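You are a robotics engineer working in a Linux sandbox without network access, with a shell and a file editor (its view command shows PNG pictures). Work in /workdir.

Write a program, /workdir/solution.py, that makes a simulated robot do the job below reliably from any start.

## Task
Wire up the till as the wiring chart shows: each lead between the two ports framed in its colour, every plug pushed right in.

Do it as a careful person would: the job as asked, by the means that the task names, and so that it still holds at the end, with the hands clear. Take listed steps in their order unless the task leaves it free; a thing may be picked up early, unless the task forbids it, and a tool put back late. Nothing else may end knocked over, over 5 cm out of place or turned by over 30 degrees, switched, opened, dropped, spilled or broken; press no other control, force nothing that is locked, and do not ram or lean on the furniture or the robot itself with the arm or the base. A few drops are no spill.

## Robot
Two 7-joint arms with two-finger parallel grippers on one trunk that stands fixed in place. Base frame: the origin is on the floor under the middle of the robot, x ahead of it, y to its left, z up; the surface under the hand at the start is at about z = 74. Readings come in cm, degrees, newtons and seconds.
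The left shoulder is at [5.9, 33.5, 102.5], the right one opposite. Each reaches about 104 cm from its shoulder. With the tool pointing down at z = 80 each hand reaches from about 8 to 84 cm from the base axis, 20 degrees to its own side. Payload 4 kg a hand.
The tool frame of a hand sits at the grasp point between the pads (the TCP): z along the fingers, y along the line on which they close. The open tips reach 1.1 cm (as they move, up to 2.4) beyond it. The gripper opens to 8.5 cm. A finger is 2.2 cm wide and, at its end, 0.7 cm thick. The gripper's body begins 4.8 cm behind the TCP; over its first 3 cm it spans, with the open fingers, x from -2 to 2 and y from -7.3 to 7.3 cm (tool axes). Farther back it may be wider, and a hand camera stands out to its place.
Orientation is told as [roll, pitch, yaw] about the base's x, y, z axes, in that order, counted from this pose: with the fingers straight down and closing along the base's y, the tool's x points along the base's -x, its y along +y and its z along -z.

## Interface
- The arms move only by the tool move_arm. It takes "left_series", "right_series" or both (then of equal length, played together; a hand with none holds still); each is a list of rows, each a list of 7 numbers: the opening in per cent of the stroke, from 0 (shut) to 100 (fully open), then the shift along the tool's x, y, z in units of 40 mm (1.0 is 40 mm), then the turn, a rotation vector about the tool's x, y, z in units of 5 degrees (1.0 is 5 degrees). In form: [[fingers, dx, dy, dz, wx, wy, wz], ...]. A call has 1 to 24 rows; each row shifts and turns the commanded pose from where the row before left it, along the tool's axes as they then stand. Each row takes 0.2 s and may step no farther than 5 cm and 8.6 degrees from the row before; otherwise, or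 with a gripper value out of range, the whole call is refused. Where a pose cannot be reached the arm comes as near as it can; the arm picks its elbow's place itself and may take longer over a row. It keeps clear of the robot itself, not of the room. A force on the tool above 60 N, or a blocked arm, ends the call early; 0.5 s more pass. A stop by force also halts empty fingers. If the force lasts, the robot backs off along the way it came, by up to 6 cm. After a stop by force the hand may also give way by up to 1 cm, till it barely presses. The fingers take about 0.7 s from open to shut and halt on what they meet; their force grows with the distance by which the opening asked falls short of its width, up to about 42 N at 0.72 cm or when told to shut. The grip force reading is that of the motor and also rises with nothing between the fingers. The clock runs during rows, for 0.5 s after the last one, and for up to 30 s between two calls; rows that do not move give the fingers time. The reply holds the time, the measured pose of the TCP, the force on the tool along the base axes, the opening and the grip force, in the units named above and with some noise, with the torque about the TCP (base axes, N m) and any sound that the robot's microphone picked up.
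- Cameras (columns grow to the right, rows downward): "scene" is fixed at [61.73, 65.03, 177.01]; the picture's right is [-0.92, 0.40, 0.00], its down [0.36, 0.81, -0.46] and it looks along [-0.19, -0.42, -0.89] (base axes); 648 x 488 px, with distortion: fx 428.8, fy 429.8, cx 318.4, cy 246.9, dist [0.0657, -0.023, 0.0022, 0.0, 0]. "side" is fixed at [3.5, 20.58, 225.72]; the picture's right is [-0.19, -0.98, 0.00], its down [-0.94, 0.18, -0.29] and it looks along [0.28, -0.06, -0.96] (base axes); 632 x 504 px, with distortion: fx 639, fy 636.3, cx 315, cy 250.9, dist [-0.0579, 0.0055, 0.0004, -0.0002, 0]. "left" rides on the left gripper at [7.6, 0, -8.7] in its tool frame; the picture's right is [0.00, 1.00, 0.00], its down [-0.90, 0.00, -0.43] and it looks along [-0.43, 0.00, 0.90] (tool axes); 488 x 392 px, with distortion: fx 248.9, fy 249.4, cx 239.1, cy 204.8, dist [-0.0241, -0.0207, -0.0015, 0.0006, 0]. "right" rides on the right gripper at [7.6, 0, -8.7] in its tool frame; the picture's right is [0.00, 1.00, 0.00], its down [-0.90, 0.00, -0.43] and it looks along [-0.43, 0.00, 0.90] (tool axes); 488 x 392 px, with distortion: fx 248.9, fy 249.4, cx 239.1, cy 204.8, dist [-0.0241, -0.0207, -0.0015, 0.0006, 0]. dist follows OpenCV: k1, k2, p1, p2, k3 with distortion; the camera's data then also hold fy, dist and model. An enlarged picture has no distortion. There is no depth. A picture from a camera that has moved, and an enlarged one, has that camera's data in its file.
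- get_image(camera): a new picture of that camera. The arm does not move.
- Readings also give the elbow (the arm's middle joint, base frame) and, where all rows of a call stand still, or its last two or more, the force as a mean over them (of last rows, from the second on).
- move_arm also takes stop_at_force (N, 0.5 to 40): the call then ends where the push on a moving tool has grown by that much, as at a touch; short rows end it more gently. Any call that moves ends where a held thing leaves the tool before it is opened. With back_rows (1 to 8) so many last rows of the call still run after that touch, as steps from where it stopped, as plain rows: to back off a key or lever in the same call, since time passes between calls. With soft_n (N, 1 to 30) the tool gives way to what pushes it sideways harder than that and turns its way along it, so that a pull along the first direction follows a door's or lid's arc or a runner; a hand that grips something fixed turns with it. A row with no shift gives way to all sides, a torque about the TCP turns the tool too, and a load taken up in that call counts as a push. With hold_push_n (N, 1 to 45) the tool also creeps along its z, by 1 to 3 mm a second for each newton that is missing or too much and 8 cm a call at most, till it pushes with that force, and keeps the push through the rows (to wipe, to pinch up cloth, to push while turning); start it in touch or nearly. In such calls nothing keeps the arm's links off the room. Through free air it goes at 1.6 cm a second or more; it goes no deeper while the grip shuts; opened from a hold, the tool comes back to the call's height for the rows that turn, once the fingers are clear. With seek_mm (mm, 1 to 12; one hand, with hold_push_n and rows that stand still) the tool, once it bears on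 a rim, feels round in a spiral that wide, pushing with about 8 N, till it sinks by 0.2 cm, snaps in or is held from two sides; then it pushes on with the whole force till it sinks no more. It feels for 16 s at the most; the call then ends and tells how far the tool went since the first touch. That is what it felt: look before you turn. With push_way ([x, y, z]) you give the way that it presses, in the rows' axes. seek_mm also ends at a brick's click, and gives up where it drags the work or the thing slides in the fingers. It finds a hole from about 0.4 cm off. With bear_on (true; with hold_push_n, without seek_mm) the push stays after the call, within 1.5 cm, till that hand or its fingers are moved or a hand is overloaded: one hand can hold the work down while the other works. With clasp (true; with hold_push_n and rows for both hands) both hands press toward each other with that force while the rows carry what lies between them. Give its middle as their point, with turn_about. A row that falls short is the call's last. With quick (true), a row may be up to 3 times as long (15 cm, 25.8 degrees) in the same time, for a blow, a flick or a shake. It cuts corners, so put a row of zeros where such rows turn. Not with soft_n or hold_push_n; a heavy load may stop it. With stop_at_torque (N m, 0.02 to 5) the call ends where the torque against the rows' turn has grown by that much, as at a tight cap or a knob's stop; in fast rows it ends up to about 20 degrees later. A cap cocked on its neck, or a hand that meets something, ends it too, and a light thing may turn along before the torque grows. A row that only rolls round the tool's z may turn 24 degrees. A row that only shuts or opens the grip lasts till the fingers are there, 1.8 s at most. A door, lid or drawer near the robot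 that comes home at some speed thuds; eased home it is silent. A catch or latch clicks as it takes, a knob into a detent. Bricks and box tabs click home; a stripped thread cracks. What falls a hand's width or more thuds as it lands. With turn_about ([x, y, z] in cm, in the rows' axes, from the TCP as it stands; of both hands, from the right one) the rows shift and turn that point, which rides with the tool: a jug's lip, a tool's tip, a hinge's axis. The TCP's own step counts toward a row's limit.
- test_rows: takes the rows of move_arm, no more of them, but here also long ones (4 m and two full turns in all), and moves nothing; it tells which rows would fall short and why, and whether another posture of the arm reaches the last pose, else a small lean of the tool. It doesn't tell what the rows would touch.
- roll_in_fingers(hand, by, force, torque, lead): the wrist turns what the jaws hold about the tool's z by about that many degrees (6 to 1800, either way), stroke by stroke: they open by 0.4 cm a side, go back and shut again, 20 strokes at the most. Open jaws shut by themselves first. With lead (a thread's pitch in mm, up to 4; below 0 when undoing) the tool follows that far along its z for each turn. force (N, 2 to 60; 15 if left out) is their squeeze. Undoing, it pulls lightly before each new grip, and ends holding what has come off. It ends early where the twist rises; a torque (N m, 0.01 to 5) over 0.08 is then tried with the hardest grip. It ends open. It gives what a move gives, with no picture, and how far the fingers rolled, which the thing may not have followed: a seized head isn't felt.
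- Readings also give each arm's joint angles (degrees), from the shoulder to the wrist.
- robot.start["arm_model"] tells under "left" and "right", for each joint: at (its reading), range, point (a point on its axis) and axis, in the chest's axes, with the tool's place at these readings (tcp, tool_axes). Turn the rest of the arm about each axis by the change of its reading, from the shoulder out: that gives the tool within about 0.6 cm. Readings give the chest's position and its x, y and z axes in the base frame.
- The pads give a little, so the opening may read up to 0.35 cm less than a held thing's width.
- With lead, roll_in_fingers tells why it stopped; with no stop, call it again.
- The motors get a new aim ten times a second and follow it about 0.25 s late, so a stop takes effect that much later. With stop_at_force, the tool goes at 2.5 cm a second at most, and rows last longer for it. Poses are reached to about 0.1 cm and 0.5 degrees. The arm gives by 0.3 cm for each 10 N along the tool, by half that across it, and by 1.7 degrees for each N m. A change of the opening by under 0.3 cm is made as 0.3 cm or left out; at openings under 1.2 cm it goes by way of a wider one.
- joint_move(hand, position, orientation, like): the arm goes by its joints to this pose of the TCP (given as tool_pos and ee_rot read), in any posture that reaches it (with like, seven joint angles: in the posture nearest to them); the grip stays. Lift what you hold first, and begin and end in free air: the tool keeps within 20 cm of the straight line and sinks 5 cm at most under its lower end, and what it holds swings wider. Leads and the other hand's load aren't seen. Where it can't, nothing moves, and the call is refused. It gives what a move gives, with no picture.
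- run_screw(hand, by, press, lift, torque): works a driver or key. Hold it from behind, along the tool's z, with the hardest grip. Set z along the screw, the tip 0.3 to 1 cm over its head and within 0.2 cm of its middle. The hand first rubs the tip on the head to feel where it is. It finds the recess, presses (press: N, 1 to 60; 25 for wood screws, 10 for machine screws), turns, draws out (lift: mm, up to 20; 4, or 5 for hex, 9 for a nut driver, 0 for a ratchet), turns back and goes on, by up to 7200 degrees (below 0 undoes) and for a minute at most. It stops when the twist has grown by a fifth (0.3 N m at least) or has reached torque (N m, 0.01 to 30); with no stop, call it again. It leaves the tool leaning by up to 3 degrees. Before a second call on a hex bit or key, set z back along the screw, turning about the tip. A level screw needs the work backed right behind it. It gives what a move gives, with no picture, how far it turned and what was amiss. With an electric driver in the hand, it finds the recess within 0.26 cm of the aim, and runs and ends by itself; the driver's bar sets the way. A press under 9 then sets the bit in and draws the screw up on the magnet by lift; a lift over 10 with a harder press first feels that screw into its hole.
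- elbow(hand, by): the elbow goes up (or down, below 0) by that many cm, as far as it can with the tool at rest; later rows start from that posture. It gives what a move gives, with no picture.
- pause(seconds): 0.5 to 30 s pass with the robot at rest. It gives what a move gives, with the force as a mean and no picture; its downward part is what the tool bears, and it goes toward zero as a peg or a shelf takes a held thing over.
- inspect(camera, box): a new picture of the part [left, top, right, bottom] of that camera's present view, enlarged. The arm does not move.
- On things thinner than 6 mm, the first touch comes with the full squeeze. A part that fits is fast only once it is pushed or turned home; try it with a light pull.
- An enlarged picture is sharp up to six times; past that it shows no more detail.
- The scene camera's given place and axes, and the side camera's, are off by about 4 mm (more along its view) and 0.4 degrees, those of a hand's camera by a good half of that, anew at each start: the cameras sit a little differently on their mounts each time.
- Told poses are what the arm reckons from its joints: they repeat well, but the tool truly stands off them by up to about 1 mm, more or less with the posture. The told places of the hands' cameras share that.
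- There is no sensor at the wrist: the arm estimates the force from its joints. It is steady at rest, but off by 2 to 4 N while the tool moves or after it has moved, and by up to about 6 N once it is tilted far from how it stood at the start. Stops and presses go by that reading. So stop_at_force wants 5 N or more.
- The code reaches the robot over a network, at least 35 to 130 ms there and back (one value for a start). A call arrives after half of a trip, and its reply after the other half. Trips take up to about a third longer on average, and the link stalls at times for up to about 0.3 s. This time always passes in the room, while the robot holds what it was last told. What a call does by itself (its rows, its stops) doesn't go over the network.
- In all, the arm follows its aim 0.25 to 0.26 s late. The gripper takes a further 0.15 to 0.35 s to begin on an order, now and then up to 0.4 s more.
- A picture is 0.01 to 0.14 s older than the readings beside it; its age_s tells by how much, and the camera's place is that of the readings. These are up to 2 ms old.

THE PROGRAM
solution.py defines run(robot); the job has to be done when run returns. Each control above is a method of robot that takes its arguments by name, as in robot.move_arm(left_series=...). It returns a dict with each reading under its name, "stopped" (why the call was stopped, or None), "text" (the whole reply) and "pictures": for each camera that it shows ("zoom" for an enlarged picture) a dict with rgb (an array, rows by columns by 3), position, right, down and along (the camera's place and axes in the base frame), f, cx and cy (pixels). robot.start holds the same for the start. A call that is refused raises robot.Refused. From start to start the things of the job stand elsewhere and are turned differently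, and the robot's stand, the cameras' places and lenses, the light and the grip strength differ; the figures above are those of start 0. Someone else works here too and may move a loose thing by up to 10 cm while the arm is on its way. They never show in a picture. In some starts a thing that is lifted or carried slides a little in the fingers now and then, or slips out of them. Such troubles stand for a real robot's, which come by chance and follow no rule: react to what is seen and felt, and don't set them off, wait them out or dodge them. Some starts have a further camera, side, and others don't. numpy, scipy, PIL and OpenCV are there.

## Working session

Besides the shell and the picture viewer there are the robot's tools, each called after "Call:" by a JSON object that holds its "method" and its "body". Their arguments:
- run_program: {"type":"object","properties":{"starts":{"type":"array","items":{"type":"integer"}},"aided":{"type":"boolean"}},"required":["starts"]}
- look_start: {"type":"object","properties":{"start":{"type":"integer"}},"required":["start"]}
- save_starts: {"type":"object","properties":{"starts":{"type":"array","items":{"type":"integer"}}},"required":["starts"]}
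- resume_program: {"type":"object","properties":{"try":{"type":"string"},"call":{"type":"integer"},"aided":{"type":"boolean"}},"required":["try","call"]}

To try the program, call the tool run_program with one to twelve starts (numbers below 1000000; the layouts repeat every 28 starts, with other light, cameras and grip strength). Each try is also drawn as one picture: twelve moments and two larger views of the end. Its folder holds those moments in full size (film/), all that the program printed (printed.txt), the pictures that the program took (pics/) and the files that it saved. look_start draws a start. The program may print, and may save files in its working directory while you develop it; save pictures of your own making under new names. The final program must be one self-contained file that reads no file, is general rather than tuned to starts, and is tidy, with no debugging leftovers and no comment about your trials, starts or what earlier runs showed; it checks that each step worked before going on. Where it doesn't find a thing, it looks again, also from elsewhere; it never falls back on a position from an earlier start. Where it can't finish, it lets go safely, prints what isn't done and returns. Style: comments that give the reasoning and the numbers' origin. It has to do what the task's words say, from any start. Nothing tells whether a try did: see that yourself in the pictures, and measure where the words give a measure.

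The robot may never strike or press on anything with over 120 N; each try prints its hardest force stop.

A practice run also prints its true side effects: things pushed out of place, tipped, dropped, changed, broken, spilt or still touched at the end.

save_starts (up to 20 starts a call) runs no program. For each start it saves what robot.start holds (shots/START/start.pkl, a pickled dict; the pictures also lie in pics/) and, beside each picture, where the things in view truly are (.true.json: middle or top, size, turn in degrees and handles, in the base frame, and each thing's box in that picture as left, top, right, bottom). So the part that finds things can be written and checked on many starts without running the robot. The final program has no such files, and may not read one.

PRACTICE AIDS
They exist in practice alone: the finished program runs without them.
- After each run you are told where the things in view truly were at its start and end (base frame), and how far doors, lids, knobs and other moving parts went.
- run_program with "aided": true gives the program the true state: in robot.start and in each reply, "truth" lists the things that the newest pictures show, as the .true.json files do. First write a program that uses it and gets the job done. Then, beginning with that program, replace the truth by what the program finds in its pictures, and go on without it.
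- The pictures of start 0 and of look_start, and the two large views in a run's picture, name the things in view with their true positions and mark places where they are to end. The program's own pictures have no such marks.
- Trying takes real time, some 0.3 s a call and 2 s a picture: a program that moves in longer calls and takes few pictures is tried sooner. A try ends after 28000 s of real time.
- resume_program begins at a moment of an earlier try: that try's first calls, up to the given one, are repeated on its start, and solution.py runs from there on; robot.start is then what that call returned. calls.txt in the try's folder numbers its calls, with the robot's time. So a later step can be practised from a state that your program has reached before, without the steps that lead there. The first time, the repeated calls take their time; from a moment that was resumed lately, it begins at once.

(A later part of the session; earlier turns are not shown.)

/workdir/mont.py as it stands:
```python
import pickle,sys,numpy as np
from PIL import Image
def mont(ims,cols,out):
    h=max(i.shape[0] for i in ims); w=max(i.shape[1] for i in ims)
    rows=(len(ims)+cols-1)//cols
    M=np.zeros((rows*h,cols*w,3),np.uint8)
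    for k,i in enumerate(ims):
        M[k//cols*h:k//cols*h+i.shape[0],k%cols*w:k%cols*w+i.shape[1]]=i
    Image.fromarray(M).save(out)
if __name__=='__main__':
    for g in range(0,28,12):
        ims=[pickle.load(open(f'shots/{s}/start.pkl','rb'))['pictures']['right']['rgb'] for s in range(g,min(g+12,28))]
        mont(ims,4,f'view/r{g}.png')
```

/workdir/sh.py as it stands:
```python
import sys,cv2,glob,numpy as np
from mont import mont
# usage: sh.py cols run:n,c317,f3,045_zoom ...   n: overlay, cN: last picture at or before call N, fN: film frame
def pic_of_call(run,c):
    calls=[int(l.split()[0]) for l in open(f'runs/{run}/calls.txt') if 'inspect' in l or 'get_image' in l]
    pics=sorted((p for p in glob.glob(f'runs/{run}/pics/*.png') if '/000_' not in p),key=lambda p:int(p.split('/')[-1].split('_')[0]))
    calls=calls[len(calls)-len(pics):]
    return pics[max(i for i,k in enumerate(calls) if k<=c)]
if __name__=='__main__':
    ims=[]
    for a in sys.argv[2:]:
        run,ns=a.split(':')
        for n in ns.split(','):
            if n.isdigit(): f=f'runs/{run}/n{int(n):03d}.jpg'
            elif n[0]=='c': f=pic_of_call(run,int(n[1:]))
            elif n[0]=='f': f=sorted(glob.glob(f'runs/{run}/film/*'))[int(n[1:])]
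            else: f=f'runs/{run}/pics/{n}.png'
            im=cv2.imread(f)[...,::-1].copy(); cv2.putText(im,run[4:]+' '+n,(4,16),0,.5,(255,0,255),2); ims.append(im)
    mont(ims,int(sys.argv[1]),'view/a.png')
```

View /workdir/view/b.png

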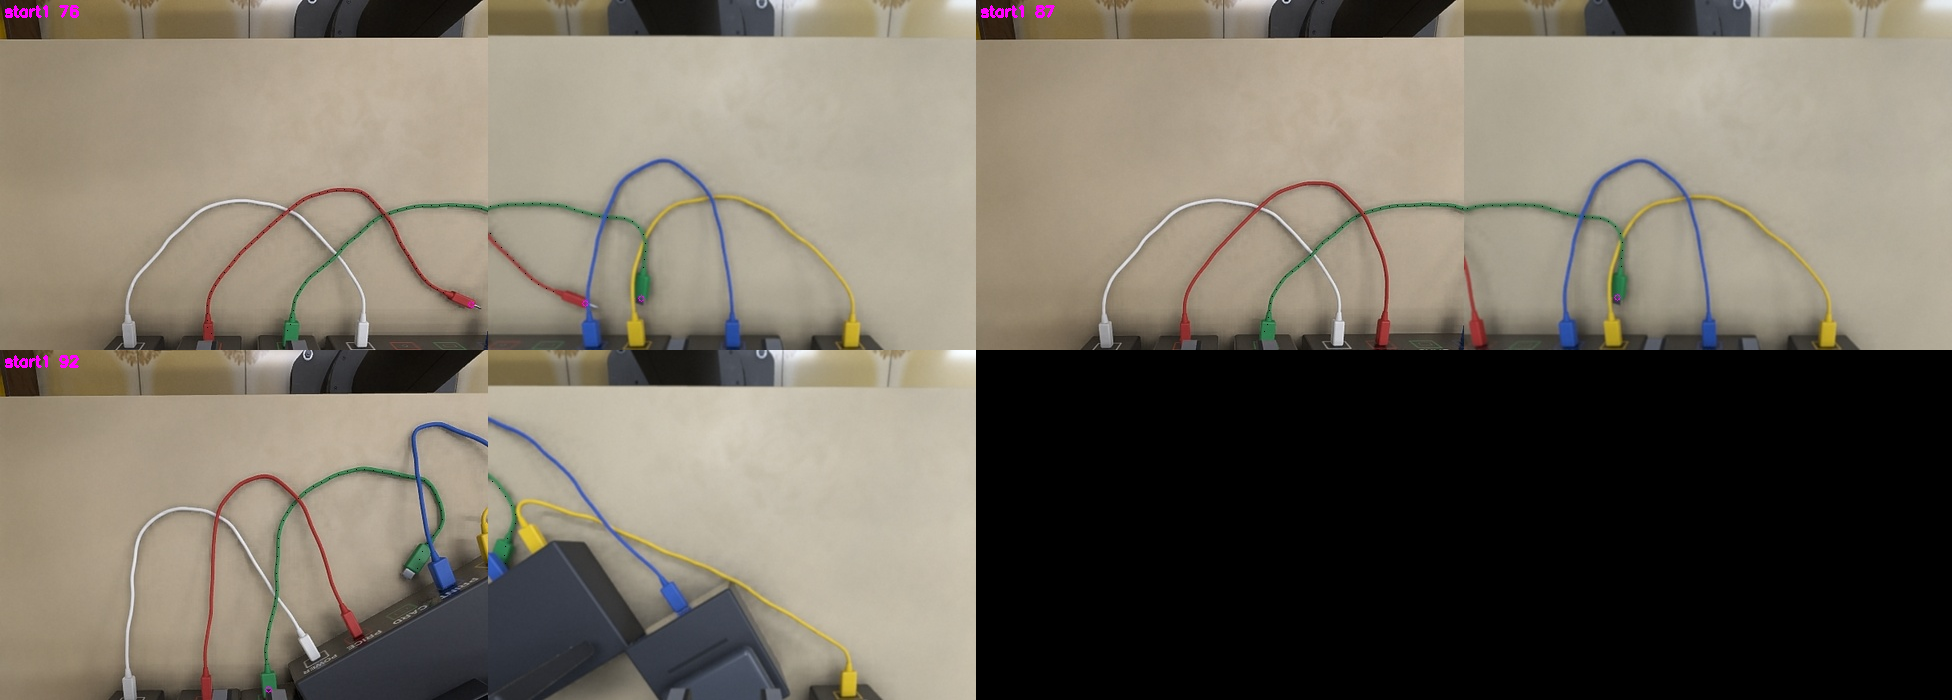

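View /workdir/view/a.png

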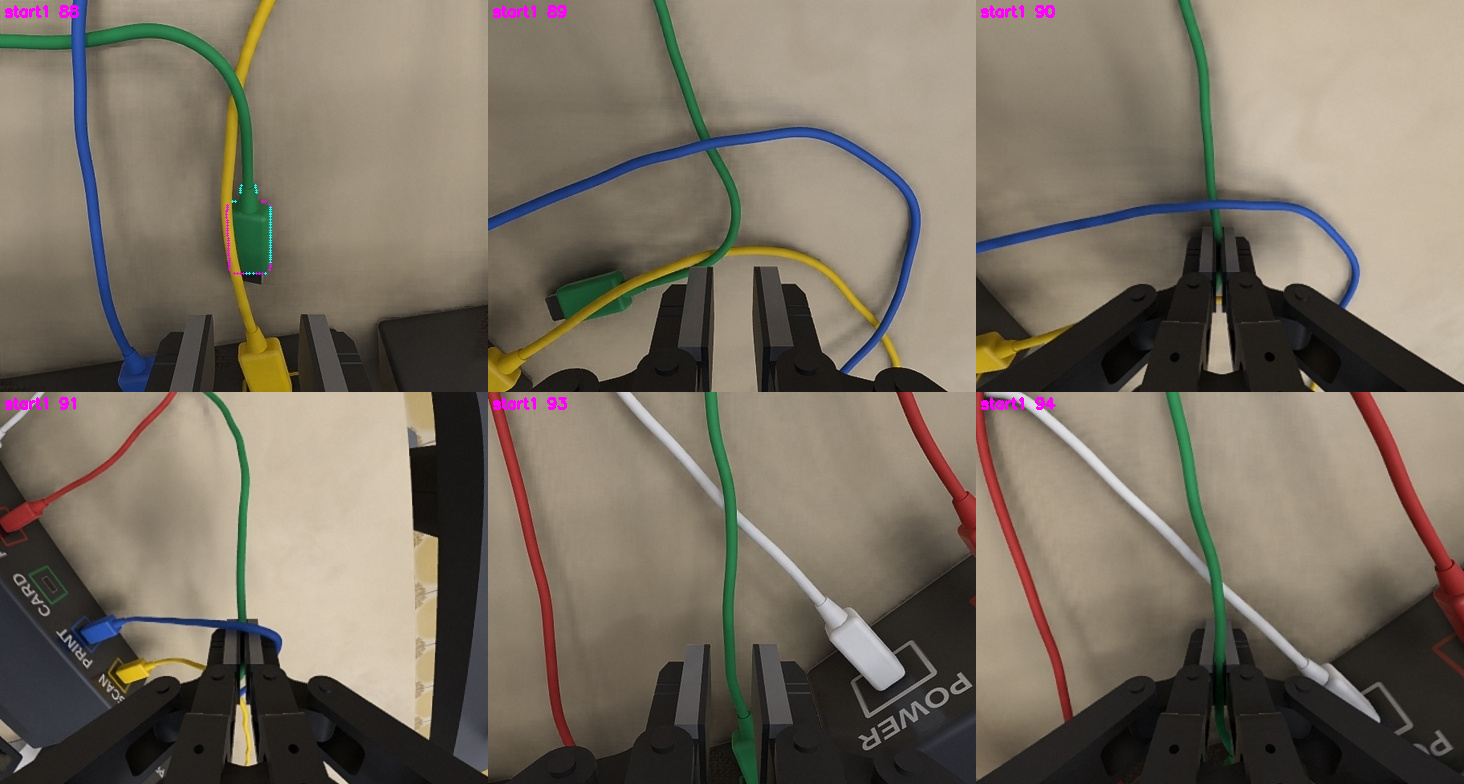

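```bash
cd /workdir && ls -l --time-style=full-iso runs/014_start*/log.txt solution.py; grep -c "feel stop" runs/014_start*/log.txt; grep -E "==|TROUBLE|stopped|pop|thud|survey|Error|costs|pinch|lay|lifted" runs/014_start5/log.txt | grep -v "feel stop" | sed -e 's/: the force on the tool changed.*//' | cut -c1-190 | head -90
```

```text
-rw-r--r-- 1 agent agent 14910 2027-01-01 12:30:40.339252955 +0000 runs/014_start0/log.txt
-rw-r--r-- 1 agent agent 25819 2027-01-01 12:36:16.637411484 +0000 runs/014_start1/log.txt
-rw-r--r-- 1 agent agent 12554 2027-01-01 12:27:47.553692279 +0000 runs/014_start10/log.txt
-rw-r--r-- 1 agent agent 19796 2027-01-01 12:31:51.942406680 +0000 runs/014_start5/log.txt
-rw-r--r-- 1 agent agent 76778 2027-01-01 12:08:03.546346433 +0000 solution.py
runs/014_start0/log.txt:0
runs/014_start1/log.txt:26
runs/014_start10/log.txt:0
runs/014_start5/log.txt:1
[38] survey 2 w(51,-24,-24|1.2|48) g(48,-15,0|1.0|18) w(56,-15,-18|1.1|48) r(56,-6,36|1.1|48) g(47,-5,0|1.0|17) r(50,2,36|1.2|48) y(57,15,12|1.1|47) y(55,25,12|1.1|47) b(53,37,30|1.1|48) b(4
[38] costs w-24:0.1 w-15:4.1 r-6:3.1 r2:3.1 g-15:12.5 g-5:12.4 b37:3.2 b46:9.1 y15:0.8 y25:2.4 
[39] == white ('right', -12.0) [ 51.27 -24.07  74.67   0.     0.   -24.  ] [ 59.58 -34.22  78.16   0.     0.   -26.8 ] 
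[81] survey 2 g(48,-15,6|1.0|18) w(57,-15,-6|1.2|48) r(56,-6,36|1.1|48) g(47,-5,0|1.0|17) r(50,2,36|1.2|47) y(57,15,12|1.1|47) y(55,25,12|1.1|47) b(53,37,30|1.1|48) b(47,46,30|1.1|48)  #22
[81] costs w-15:3.8 r-6:1.1 r2:3.1 g-15:12.5 g-5:12.5 b37:3.2 b46:9.1 y15:0.8 y25:2.4 
[82] == yellow ('left', -12.0) [57.38 15.01 74.46  0.    0.   12.  ] [61.37 15.87 78.02  0.    0.    0.46] 
[124] survey 2 g(48,-15,6|1.0|18) w(57,-15,-6|1.2|48) r(56,-6,36|1.2|47) g(47,-5,0|1.0|17) r(50,2,36|1.2|47) y(55,25,12|1.1|48) b(53,37,30|1.1|48) b(47,46,30|1.1|48)  #29
[124] costs w-15:3.8 r-6:1.1 r2:3.1 g-15:12.5 g-5:12.5 b37:2.2 b46:9.1 y25:1.8 
[125] == red ('right', -12.0) [55.91 -6.28 74.62  0.    0.   36.  ] [ 61.36 -25.37  78.15   0.     0.     0.04] 
[162]    ~ move_arm stopped in row 2 (right hand): the arm was blocked; the commanded pose is now the measured one [] 
[163] lay down [ 51.32 -23.33  74.62   0.     0.     0.  ] 
[164]    ~ move_arm stopped in row 1 (right hand)
[167] TROUBLE the right arm stopped: stopped in row 1 (right hand)
[179] survey 4 r(62,-26,0|1.2|48) g(52,-23,-18|0.8|47) w(61,-18,24|1.2|48) g(49,-6,18|1.0|47) r(50,2,54|1.2|48) y(55,25,12|1.1|48) b(53,37,30|1.1|48) b(47,46,30|1.1|48)  #34
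[179] costs w-18:2.8 r-26:14.1 r2:2.1 g-23:12.1 g-6:2.8 b37:2.2 b46:9.1 y25:1.8 
[180] == yellow ('left', -12.0) [54.68 24.61 74.46  0.    0.   12.  ] [58.64 40.07 77.98  0.    0.    1.12] 
[232] survey 4 r(63,-26,0|1.2|48) g(52,-23,-18|0.8|47) w(61,-18,24|1.2|48) g(49,-6,18|1.0|47) r(50,2,54|1.2|48) b(53,37,30|1.1|48) b(47,46,30|1.1|48)  #41
[232] costs w-18:2.7 r-26:14.1 r2:2.1 g-23:12.2 g-6:2.9 b37:12.2 b46:8.2 
[233] == red ('left', -12.0) [49.7   2.02 74.51  0.    0.   54.  ] [61.6  -0.74 77.93  0.    0.    0.31] 
[281] survey 4 r(63,-24,0|1.2|48) g(52,-23,-36|0.8|47) w(61,-19,30|1.2|48) g(57,-9,-12|1.1|47) b(53,37,30|1.1|48) b(47,46,30|1.1|48)  #48
[281] costs w-19:12.3 r-24:13.6 g-23:11.8 g-9:1.1 b37:12.2 b46:8.2 
[282] == green ('right', -12.0) [ 57.08  -8.91  74.57   0.     0.   -12.  ] [61.5   5.08 78.    0.    0.    0.35] 
[325] survey 4 r(62,-24,0|1.2|48) g(52,-23,-36|0.8|48) w(61,-19,30|1.2|48) b(53,37,30|1.1|48) b(47,46,30|1.1|48)  #55
[325] costs w-19:0.2 r-24:13.6 g-23:10.5 b37:12.2 b46:8.2 
[326] == white ('right', -20.0) [ 60.65 -18.72  74.67   0.     0.    30.  ] [61.6  -6.23 77.9   0.    0.    0.12] 
[364] survey 2 r(62,-26,-6|1.2|48) g(59,-18,-18|1.1|48) b(53,37,30|1.1|48) b(47,46,30|1.1|48)  #62
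[364] costs r-26:11.5 g-18:-0.4 b37:12.2 b46:8.2 
[365] == green ('right', -12.0) [ 59.13 -17.92  74.57   0.     0.   -18.  ] [ 61.4  -15.66  78.1    0.     0.     0.12] 
[377] TROUBLE the fingers did not close on the green plug alone 
[383] survey 2 r(63,-26,-6|1.2|48) g(59,-18,-18|1.1|48) b(53,37,30|1.1|48) b(47,46,30|1.1|48)  #65
[383] costs r-26:11.5 g-18:11.6 b37:12.2 b46:8.2 
[384] == blue ('left', -12.0) [47.45 45.78 74.61  0.    0.   30.  ] [61.36 28.29 77.96  0.    0.    0.11] 
[424] survey 2 r(62,-26,-6|1.2|48) g(59,-18,-18|1.2|48) b(53,36,30|1.0|18)  #72
[424] costs r-26:11.5 g-18:11.6 b36:10.8 
[425] == blue ('left', -12.0) [53.45 35.88 74.61  0.    0.   30.  ] [61.58 10.54 78.13  0.    0.    0.07] 
[429] == shift blue [53.45 35.88 74.61  0.    0.   30.  ] hidden False hooked 0.00 grips 12 
[434] pinch left 2.00 0 [48.01 32.9  74.58  0.    0.   22.  ] [47.98 32.99 74.58  0.    0.   22.  ] crowd 0.021  #74
[439] pinch left 9.50 0 [40.79 31.61 74.26  0.    0.    7.67] [41.05 29.61 74.26  0.    0.   31.67] crowd 0.076  #75
[444] pinch left 11.50 0 [38.82 31.27 74.22  0.    0.   13.  ] [39.38 28.83 74.22  0.    0.   34.  ] crowd 0.012  #76
[452] pinched 0.32 [ 1.5 -0.2  5.1]  #77
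[456] lifted 0.32 [ 1.4 -0.4 -4.1]  #78
[457] lay down [ 51.58  12.54  74.61   0.     0.   -20.  ] 
[469]    ~ move_arm None ['heard: thud'] 
[470] survey 2 r(63,-26,-6|1.2|48) g(59,-18,-18|1.1|48) b(44,15,-48|1.1|48)  #79
[489] TROUBLE a blue port is not to be found 
[495] survey 2 r(63,-26,-6|1.2|48) g(59,-18,-18|1.2|48) b(56,27,-168|1.1|10)  #84
[498]    ~ move_arm stopped in row 8 (left hand): the force on the tool passed its limit at 60 N (the readings are from after the stop); the commanded pose is now the measured one [] 
[498] TROUBLE the left arm stopped: stopped in row 8 (left hand): the force on the tool passed its limit at 60 N (the readings are from after the stop); the commanded pose is now the measure
[504] survey 2 r(63,-26,-6|1.2|48) g(59,-18,-18|1.2|48) b(45,15,-48|1.1|48)  #85
[521] TROUBLE a blue port is not to be found 
[527] survey 2 r(63,-26,-6|1.2|48) g(59,-18,-18|1.2|48) b(59,27,12|1.1|48)  #88
[545] TROUBLE a blue port is not to be found 
[551] survey 2 r(63,-26,-6|1.2|48) g(59,-18,-18|1.2|48) b(59,27,12|1.1|48)  #92
[569] TROUBLE a blue port is not to be found 
[575] survey 2 r(63,-26,-6|1.2|48) g(59,-18,-18|1.2|48) b(59,27,12|1.1|48)  #96
[578]    ~ move_arm stopped in row 8 (left hand): the force on the tool passed its limit at 60 N (the readings are from after the stop); the commanded pose is now the measured one [] 
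[578] TROUBLE the left arm stopped: stopped in row 8 (left hand): the force on the tool passed its limit at 60 N (the readings are from after the stop); the commanded pose is now the measure
[584] survey 2 r(63,-26,-6|1.2|48) g(59,-18,-18|1.2|48) b(44,15,-48|1.1|48)  #97
[603] TROUBLE a blue port is not to be found 
[609] survey 2 r(63,-26,-6|1.2|48) g(59,-18,-18|1.2|48) b(44,15,-48|1.1|48)  #102
[612]    ~ move_arm stopped in row 8 (left hand): the force on the tool passed its limit at 60 N (the readings are from after the stop); the commanded pose is now the measured one [] 
[612] TROUBLE the left arm stopped: stopped in row 8 (left hand): the force on the tool passed its limit at 60 N (the readings are from after the stop); the commanded pose is now the measure
[618] survey 2 r(63,-26,-6|1.2|48) g(59,-18,-18|1.1|48) b(44,15,-48|1.1|48)  #103
[636] TROUBLE a blue port is not to be found 
[642] survey 2 r(63,-26,-6|1.2|48) g(59,-18,-18|1.1|48) b(44,15,-48|1.1|48)  #107
[659] TROUBLE a blue port is not to be found 
[665] survey 2 r(63,-26,-6|1.2|48) g(59,-18,-18|1.2|48) b(59,27,12|1.1|48)  #110
[684] TROUBLE a blue port is not to be found 
[690] survey 2 r(63,-26,-6|1.2|48) g(59,-18,-18|1.2|48) b(44,15,-48|1.1|48)  #115
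[709] TROUBLE a blue port is not to be found 
[715] survey 2 r(63,-26,-6|1.2|48) g(59,-18,-18|1.2|48) b(59,27,12|1.1|48)  #120
[733] TROUBLE a blue port is not to be found 
[739] survey 2 r(63,-26,-6|1.2|48) g(59,-18,-18|1.2|48) b(44,15,-48|1.1|48)  #124
[758] TROUBLE a blue port is not to be found 
[764] survey 2 r(63,-26,-6|1.2|48) g(59,-18,-18|1.2|48) b(44,15,-48|1.1|48)  #129
[782] TROUBLE a blue port is not to be found 
[788] survey 2 r(62,-26,-6|1.2|48) g(59,-18,-18|1.2|48) b(44,15,-48|1.1|48)  #133
[806] TROUBLE a blue port is not to be found 
[812] survey 2 r(63,-26,-6|1.2|48) g(59,-18,-18|1.2|48) b(44,15,-48|1.1|48)  #137
[815]    ~ move_arm stopped in row 8 (left hand): the force on the tool passed its limit at 60 N (the readings are from after the stop); the commanded pose is now the measured one [] 
[815] TROUBLE the left arm stopped: stopped in row 8 (left hand): the force on the tool passed its limit at 60 N (the readings are from after the stop); the commanded pose is now the measure
[821] survey 2 r(63,-26,-6|1.2|48) g(59,-18,-18|1.2|48) b(44,15,-48|1.1|48)  #138
[839] TROUBLE a blue port is not to be found 
[845] survey 2 r(63,-26,-6|1.2|48) g(59,-18,-18|1.2|48) b(59,27,12|1.1|48)  #142
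[864] TROUBLE a blue port is not to be found 
[870] survey 2 r(63,-26,-6|1.2|48) g(59,-18,-18|1.2|48) b(44,15,-48|1.1|48)  #147
[889] TROUBLE a blue port is not to be found 
```

```bash
cd /workdir && sed -n '/^\[125\]/,/^\[179\]/p;/^\[365\]/,/^\[383\]/p;/^\[425\]/,/^\[430\]/p' runs/014_start5/log.txt | cut -c1-230; python sh.py 2 014_start5:15,29,34,62,72,79 && cp view/a.png view/b.png; python sh.py 4 014_start5:30,31,32,63,64,73,76,77,78,80,81,82
```

```text
[125] == red ('right', -12.0) [55.91 -6.28 74.62  0.    0.   36.  ] [ 61.36 -25.37  78.15   0.     0.     0.04] 
[129] close red [55.79 -6.22 74.62  0.    0.   36.43] 0.98 moved 0.13 0.43 covered 0.000 [np.float64(0.0), np.float64(0.0), np.float64(0.0), np.float64(0.0)]  #30
[134] grasp red gap 1.21 [ 1.  -0.5  0.5] [-0.08  0.06 -0.02] 0.78 covered 0.000  #31
[138] held 1.21 slid 0.28 0.57 covered 0.000  #32
[138] gap port [-0.04  0.04  0.    0.    0.   -0.05] 0.96  #33
[162]    ~ move_arm stopped in row 2 (right hand): the arm was blocked; the commanded pose is now the measured one [] 
[163] lay down [ 51.32 -23.33  74.62   0.     0.     0.  ] 
[164]    ~ move_arm stopped in row 1 (right hand): the force on the tool changed by as much as was asked; the commanded pose now lies on the row's line, as far along as the tool got [] 
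[164]    feel stop [ 3.1  0.9 -6.1] stopped in row 1 (right hand): the force on the tool changed by as much as was asked; the commanded pose now lies on the row's line, as far along as the tool got 
[167] TROUBLE the right arm stopped: stopped in row 1 (right hand): the force on the tool changed by as much as was asked; the commanded pose now lies on the row's line, as far along as the tool got 
[179] survey 4 r(62,-26,0|1.2|48) g(52,-23,-18|0.8|47) w(61,-18,24|1.2|48) g(49,-6,18|1.0|47) r(50,2,54|1.2|48) y(55,25,12|1.1|48) b(53,37,30|1.1|48) b(47,46,30|1.1|48)  #34
[365] == green ('right', -12.0) [ 59.13 -17.92  74.57   0.     0.   -18.  ] [ 61.4  -15.66  78.1    0.     0.     0.12] 
[369] close green [ 58.9  -17.89  74.57   0.     0.   -18.69] 0.80 moved 0.24 0.69 covered 0.000 [np.float64(0.014), np.float64(0.004), np.float64(0.03), np.float64(0.0)]  #63
[374] grasp green gap 1.80 [-0.7 -1.1  0.7] [-0.14 -0.04  0.01] 0.52 covered 0.040  #64
[377] TROUBLE the fingers did not close on the green plug alone 
[383] survey 2 r(63,-26,-6|1.2|48) g(59,-18,-18|1.1|48) b(53,37,30|1.1|48) b(47,46,30|1.1|48)  #65
[425] == blue ('left', -12.0) [53.45 35.88 74.61  0.    0.   30.  ] [61.58 10.54 78.13  0.    0.    0.07] 
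[429] close blue [53.47 35.96 74.61  0.    0.   29.5 ] 0.35 moved 0.08 0.50 covered 0.048 [np.float64(0.0), np.float64(0.0), np.float64(0.0), np.float64(0.0)]  #73
[429] == shift blue [53.45 35.88 74.61  0.    0.   30.  ] hidden False hooked 0.00 grips 12 
[434] pinch left 2.00 0 [48.01 32.9  74.58  0.    0.   22.  ] [47.98 32.99 74.58  0.    0.   22.  ] crowd 0.021  #74
[439] pinch left 9.50 0 [40.79 31.61 74.26  0.    0.    7.67] [41.05 29.61 74.26  0.    0.   31.67] crowd 0.076  #75
[444] pinch left 11.50 0 [38.82 31.27 74.22  0.    0.   13.  ] [39.38 28.83 74.22  0.    0.   34.  ] crowd 0.012  #76
[452] pinched 0.32 [ 1.5 -0.2  5.1]  #77
[456] lifted 0.32 [ 1.4 -0.4 -4.1]  #78
[457] lay down [ 51.58  12.54  74.61   0.     0.   -20.  ] 
[469]    ~ move_arm None ['heard: thud'] 
[470] survey 2 r(63,-26,-6|1.2|48) g(59,-18,-18|1.1|48) b(44,15,-48|1.1|48)  #79
[470] seated plug missing blue [61.58 28.4  77.91  0.    0.    0.47] 
[474] seat port [-1.22 -1.02  0.    0.    0.   -0.17] 0.15  #80
[478] port yellow [ 62.3   40.72  78.17   0.     0.   -12.88] 0.35  #81
[482] port white [63.28 40.57 78.33  0.    0.    0.9 ] 0.50  #82
[486] port white [63.41 15.13 77.88  0.    0.   26.64] 0.19  #83
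[489] TROUBLE a blue port is not to be found 
[495] survey 2 r(63,-26,-6|1.2|48) g(59,-18,-18|1.2|48) b(56,27,-168|1.1|10)  #84
[495] seated plug missing blue [61.58 28.4  77.91  0.    0.    0.47] 
[498]    ~ move_arm stopped in row 8 (left hand): the force on the tool passed its limit at 60 N (the readings are from after the stop); the commanded pose is now the measured one [] 
[498] TROUBLE the left arm stopped: stopped in row 8 (left hand): the force on the tool passed its limit at 60 N (the readings are from after the stop); the commanded pose is now the measured one 
[504] survey 2 r(63,-26,-6|1.2|48) g(59,-18,-18|1.2|48) b(45,15,-48|1.1|48)  #85
[504] seated plug missing blue [61.58 28.4  77.91  0.    0.    0.47] 
[508] seat port [-1.23  0.24  0.    0.    0.   -1.58] 0.19  #86
[515] port white [62.84 40.44 78.73  0.    0.   -3.93] 0.38  #87
[521] TROUBLE a blue port is not to be found 
[527] survey 2 r(63,-26,-6|1.2|48) g(59,-18,-18|1.2|48) b(59,27,12|1.1|48)  #88
[527] seated plug missing blue [61.58 28.4  77.91  0.    0.    0.47] 
[531] seat port [-1.15  0.28  0.    0.    0.   -1.55] 0.17  #89
[535] port yellow [ 62.3   40.72  78.17   0.     0.   -12.91] 0.31  #90
[539] port white [62.84 40.47 78.73  0.    0.   -3.85] 0.38  #91
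[545] TROUBLE a blue port is not to be found 
[551] survey 2 r(63,-26,-6|1.2|48) g(59,-18,-18|1.2|48) b(59,27,12|1.1|48)  #92
[551] seated plug missing blue [61.58 28.4  77.91  0.    0.    0.47] 
[555] seat port [-1.1   0.27  0.    0.    0.   -1.64] 0.15  #93
[562] port white [62.86 40.45 78.7   0.    0.   -3.72] 0.35  #94
[566] port yellow [63.33 14.84 78.12  0.    0.   -0.33] 0.42  #95
[569] TROUBLE a blue port is not to be found 
[575] survey 2 r(63,-26,-6|1.2|48) g(59,-18,-18|1.2|48) b(59,27,12|1.1|48)  #96
[575] seated plug missing blue [61.58 28.4  77.91  0.    0.    0.47] 
[578]    ~ move_arm stopped in row 8 (left hand): the force on the tool passed its limit at 60 N (the readings are from after the stop); the commanded pose is now the measured one [] 
[578] TROUBLE the left arm stopped: stopped in row 8 (left hand): the force on the tool passed its limit at 60 N (the readings are from after the stop); the commanded pose is now the measured one 
[584] survey 2 r(63,-26,-6|1.2|48) g(59,-18,-18|1.2|48) b(44,15,-48|1.1|48)  #97
[584] seated plug missing blue [61.58 28.4  77.91  0.    0.    0.47] 
[588] seat port [-1.13  0.25  0.    0.    0.   -1.59] 0.17  #98
[592] port yellow [62.32 41.01 77.75  0.    0.    5.15] 0.42  #99
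[596] port white [63.54 41.22 77.97  0.    0.   -7.73] 0.40  #100
[600] port yellow [63.31 14.86 78.12  0.    0.   -0.23] 0.42  #101
[603] TROUBLE a blue port is not to be found 
[609] survey 2 r(63,-26,-6|1.2|48) g(59,-18,-18|1.2|48) b(44,15,-48|1.1|48)  #102
[609] seated plug missing blue [61.58 28.4  77.91  0.    0.    0.47] 
[612]    ~ move_arm stopped in row 8 (left hand): the force on the tool passed its limit at 60 N (the readings are from after the stop); the commanded pose is now the measured one [] 
[612] TROUBLE the left arm stopped: stopped in row 8 (left hand): the force on the tool passed its limit at 60 N (the readings are from after the stop); the commanded pose is now the measured one 
[618] survey 2 r(63,-26,-6|1.2|48) g(59,-18,-18|1.1|48) b(44,15,-48|1.1|48)  #103
[618] seated plug missing blue [61.58 28.4  77.91  0.    0.    0.47] 
[622] seat port [-1.1   0.23  0.    0.    0.   -1.38] 0.15  #104
[629] port white [62.81 40.45 78.74  0.    0.   -4.08] 0.38  #105
[633] port yellow [63.32 14.86 78.14  0.    0.   -0.33] 0.42  #106
[636] TROUBLE a blue port is not to be found 
[642] survey 2 r(63,-26,-6|1.2|48) g(59,-18,-18|1.1|48) b(44,15,-48|1.1|48)  #107
[642] seated plug missing blue [61.58 28.4  77.91  0.    0.    0.47] 
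[646] seat port [-1.06  0.25  0.    0.    0.   -1.53] 0.17  #108
[653] port white [62.85 40.45 78.73  0.    0.   -3.97] 0.38  #109
[659] TROUBLE a blue port is not to be found 
[665] survey 2 r(63,-26,-6|1.2|48) g(59,-18,-18|1.2|48) b(59,27,12|1.1|48)  #110
[665] seated plug missing blue [61.58 28.4  77.91  0.    0.    0.47] 
[669] seat port [-1.04  0.24  0.    0.    0.   -1.61] 0.17  #111
[673] port white [63.28 41.76 78.17  0.    0.   -6.38] 0.38  #112
[677] port white [62.82 40.47 78.71  0.    0.   -3.59] 0.35  #113
[681] port yellow [63.34 14.83 78.14  0.    0.   -0.06] 0.40  #114
[684] TROUBLE a blue port is not to be found 
[690] survey 2 r(63,-26,-6|1.2|48) g(59,-18,-18|1.2|48) b(44,15,-48|1.1|48)  #115
[690] seated plug missing blue [61.58 28.4  77.91  0.    0.    0.47] 
[694] seat port [-1.06  0.23  0.    0.    0.   -1.3 ] 0.15  #116
[698] port yellow [ 62.31  40.71  78.18   0.     0.   -12.74] 0.33  #117
[702] port white [62.86 40.44 78.67  0.    0.   -3.5 ] 0.33  #118
[706] port yellow [63.34 14.85 78.14  0.    0.   -0.2 ] 0.40  #119
[709] TROUBLE a blue port is not to be found 
[715] survey 2 r(63,-26,-6|1.2|48) g(59,-18,-18|1.2|48) b(59,27,12|1.1|48)  #120
[715] seated plug missing blue [61.58 28.4  77.91  0.    0.    0.47] 
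[719] seat port [-1.    0.25  0.    0.    0.   -1.66] 0.19  #121
[726] port white [62.15 41.01 79.44  0.    0.    2.98] 0.56  #122
[730] port yellow [63.32 14.84 78.14  0.    0.   -0.51] 0.42  #123
[733] TROUBLE a blue port is not to be found 
[739] survey 2 r(63,-26,-6|1.2|48) g(59,-18,-18|1.2|48) b(44,15,-48|1.1|48)  #124
[739] seated plug missing blue [61.58 28.4  77.91  0.    0.    0.47] 
[743] seat port [-1.01  0.2   0.    0.    0.   -1.61] 0.17  #125
[747] port yellow [62.32 41.03 77.74  0.    0.    5.23] 0.42  #126
[751] port white [62.83 40.47 78.73  0.    0.   -3.85] 0.38  #127
[755] port yellow [63.32 14.84 78.12  0.    0.   -0.32] 0.42  #128
[758] TROUBLE a blue port is not to be found 
[764] survey 2 r(63,-26,-6|1.2|48) g(59,-18,-18|1.2|48) b(44,15,-48|1.1|48)  #129
[764] seated plug missing blue [61.58 28.4  77.91  0.    0.    0.47] 
[768] seat port [-0.98  0.21  0.    0.    0.   -1.07] 0.15  #130
[775] port white [62.85 40.45 78.72  0.    0.   -3.79] 0.38  #131
[779] port yellow [63.32 14.84 78.14  0.    0.   -0.18] 0.42  #132
[782] TROUBLE a blue port is not to be found 
[788] survey 2 r(62,-26,-6|1.2|48) g(59,-18,-18|1.2|48) b(44,15,-48|1.1|48)  #133
[788] seated plug missing blue [61.58 28.4  77.91  0.    0.    0.47] 
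[792] seat port [-0.96  0.21  0.    0.    0.   -1.  ] 0.12  #134
[796] port yellow [62.48 40.91 77.73  0.    0.   26.41] 0.40  #135
[800] port white [62.86 40.45 78.7   0.    0.   -3.83] 0.38  #136
[806] TROUBLE a blue port is not to be found 
[812] survey 2 r(63,-26,-6|1.2|48) g(59,-18,-18|1.2|48) b(44,15,-48|1.1|48)  #137
[812] seated plug missing blue [61.58 28.4  77.91  0.    0.    0.47] 
[815]    ~ move_arm stopped in row 8 (left hand): the force on the tool passed its limit at 60 N (the readings are from after the stop); the commanded pose is now the measured one [] 
[815] TROUBLE the left arm stopped: stopped in row 8 (left hand): the force on the tool passed its limit at 60 N (the readings are from after the stop); the commanded pose is now the measured one 
[821] survey 2 r(63,-26,-6|1.2|48) g(59,-18,-18|1.2|48) b(44,15,-48|1.1|48)  #138
[821] seated plug missing blue [61.58 28.4  77.91  0.    0.    0.47] 
[825] seat port [-0.99  0.23  0.    0.    0.   -1.35] 0.15  #139
[832] port white [63.52 41.22 78.02  0.    0.   -7.82] 0.42  #140
[836] port white [63.34 15.14 77.87  0.    0.   25.89] 0.17  #141
[839] TROUBLE a blue port is not to be found 
[845] survey 2 r(63,-26,-6|1.2|48) g(59,-18,-18|1.2|48) b(59,27,12|1.1|48)  #142
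[845] seated plug missing blue [61.58 28.4  77.91  0.    0.    0.47] 
[849] seat port [-0.96  0.22  0.    0.    0.   -1.56] 0.17  #143
[853] port yellow [62.45 40.91 77.73  0.    0.   26.14] 0.40  #144
[857] port white [63.54 41.22 77.98  0.    0.   -7.86] 0.38  #145
[861] port yellow [63.33 14.86 78.13  0.    0.   -0.24] 0.42  #146
[864] TROUBLE a blue port is not to be found 
[870] survey 2 r(63,-26,-6|1.2|48) g(59,-18,-18|1.2|48) b(44,15,-48|1.1|48)  #147
[870] seated plug missing blue [61.58 28.4  77.91  0.    0.    0.47] 
[874] seat port [-0.97  0.23  0.    0.    0.   -1.58] 0.17  #148
[878] port yellow [62.48 40.88 77.73  0.    0.   26.18] 0.40  #149
[882] port white [62.85 40.46 78.7   0.    0.   -3.55] 0.38  #150
[886] port yellow [63.31 14.84 78.14  0.    0.   -0.15] 0.42  #151
[889] TROUBLE a blue port is not to be found 
```

View /workdir/view/b.png

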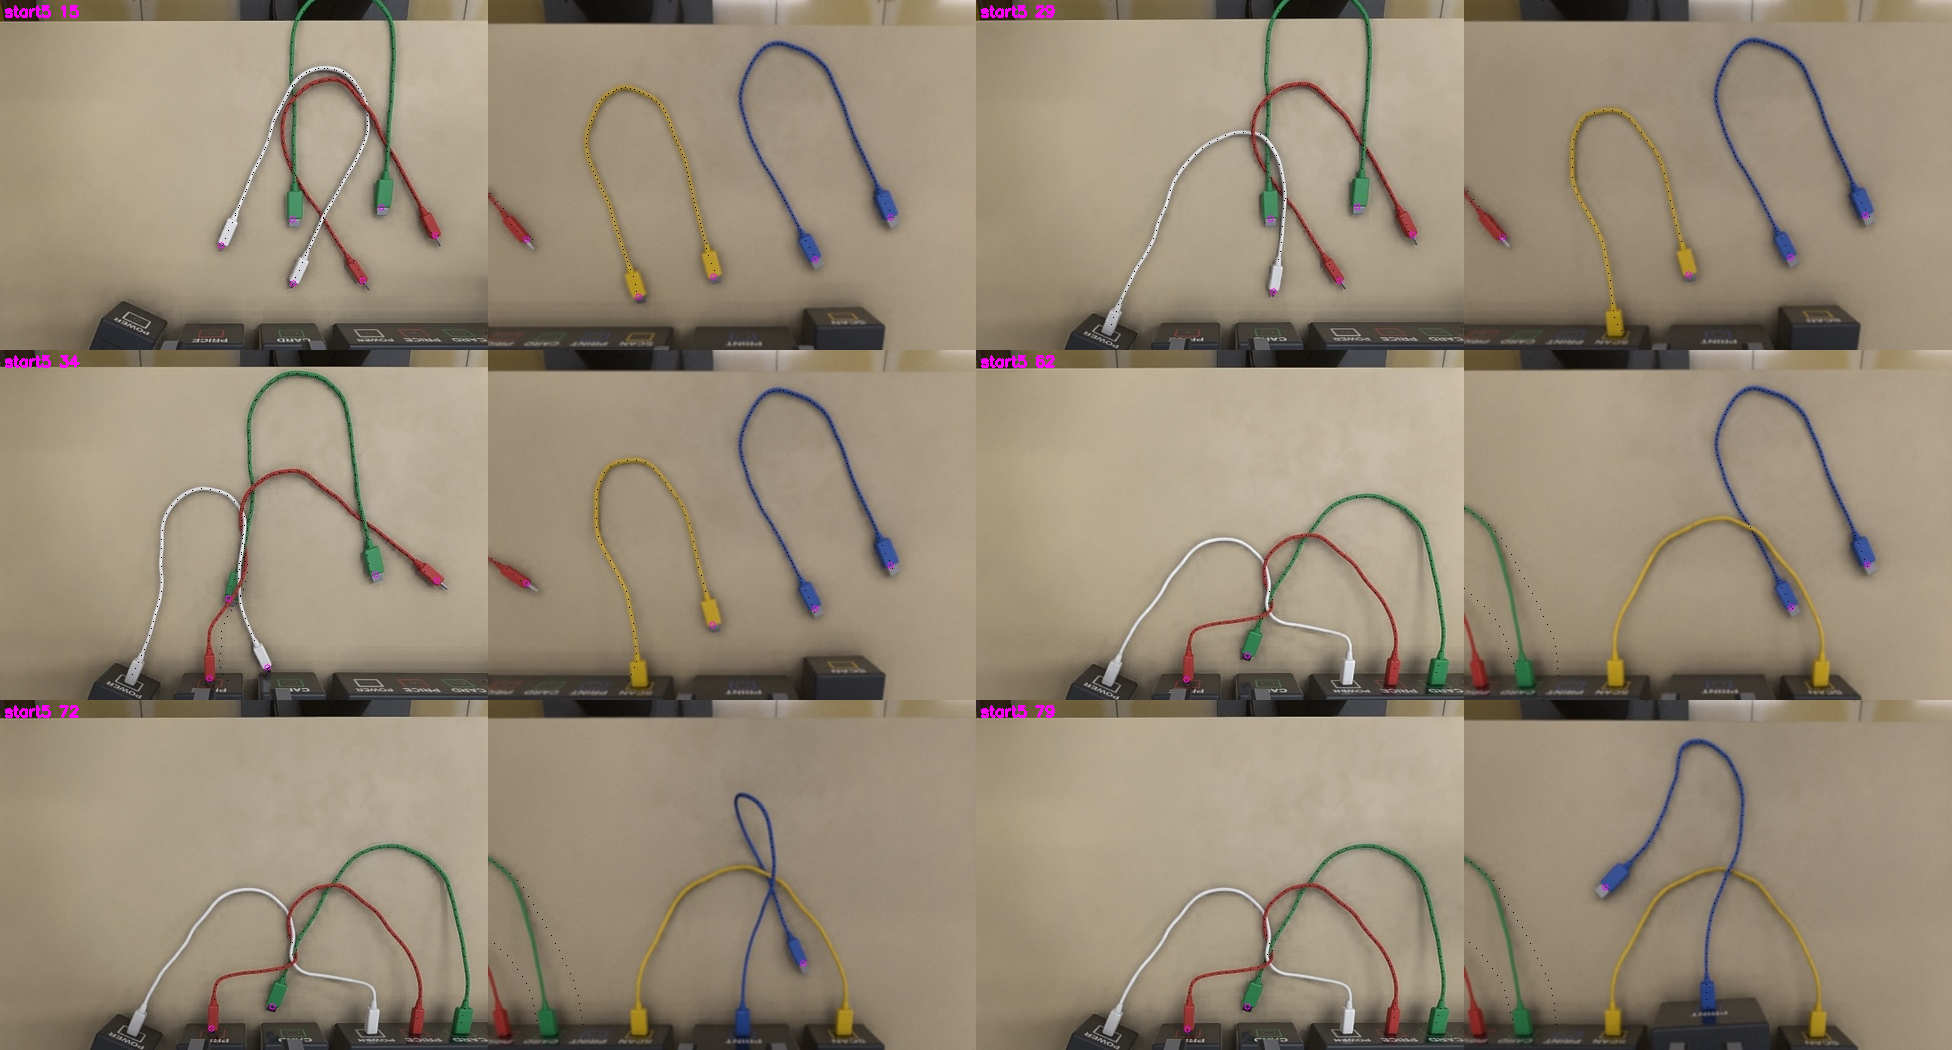

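View /workdir/view/a.png

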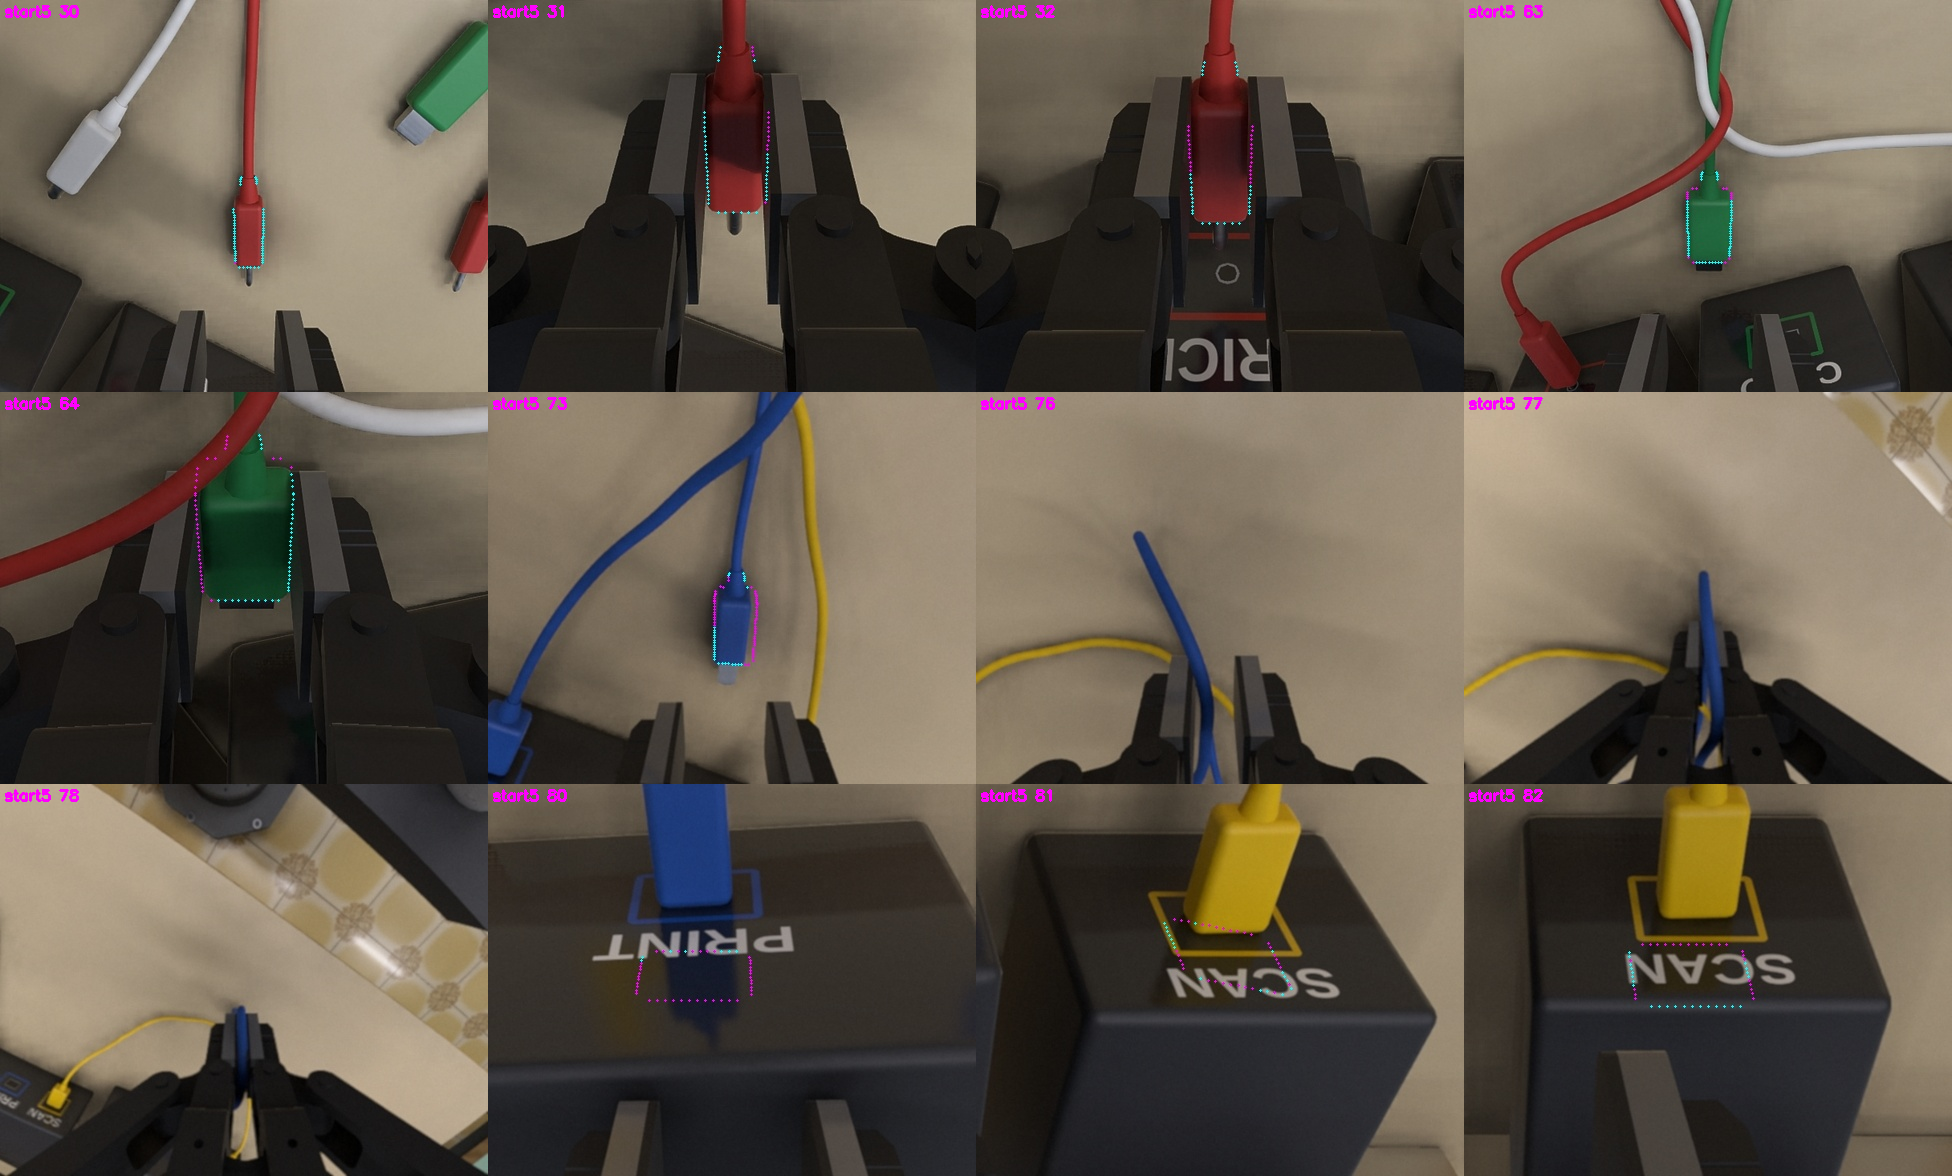

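```bash
cd /workdir && sed -n '136,168p' runs/014_start5/calls.txt | cut -c1-330; which gcc cc clang tcc; python -c "import mujoco" 2>&1 | tail -1; ls runs/014_start5 | grep -v jpg
```

```text
136 156.4 s move_arm
137 160.5 s move_arm
138 160.6 s inspect
139 161.8 s move_arm
140 162.8 s move_arm
141 163.8 s move_arm
142 164.8 s move_arm
143 165.8 s move_arm
144 167.2 s move_arm
145 168.2 s move_arm
146 169.1 s move_arm
147 170.1 s move_arm
148 171.1 s move_arm
149 172.2 s move_arm
150 173.2 s move_arm
151 174.2 s move_arm
152 175.2 s move_arm
153 176.1 s move_arm
154 177.1 s move_arm
155 178.1 s move_arm
156 179.1 s move_arm
157 180.1 s move_arm
158 181.1 s move_arm
159 182.1 s move_arm
160 183.1 s move_arm
161 184.1 s move_arm
162 185.6 s move_arm
163 186.2 s test_rows
164 187.4 s move_arm
165 188.4 s move_arm
166 190.7 s move_arm
167 192.1 s move_arm
168 192.2 s test_rows
calls.txt
film
film.png
log.txt
pics
printed.txt
solution.pywhich: no gcc in (/usr/local/sbin:/usr/local/bin:/usr/sbin:/usr/bin:/sbin:/bin)
which: no cc in (/usr/local/sbin:/usr/local/bin:/usr/sbin:/usr/bin:/sbin:/bin)
which: no clang in (/usr/local/sbin:/usr/local/bin:/usr/sbin:/usr/bin:/sbin:/bin)
which: no tcc in (/usr/local/sbin:/usr/local/bin:/usr/sbin:/usr/bin:/sbin:/bin)
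```

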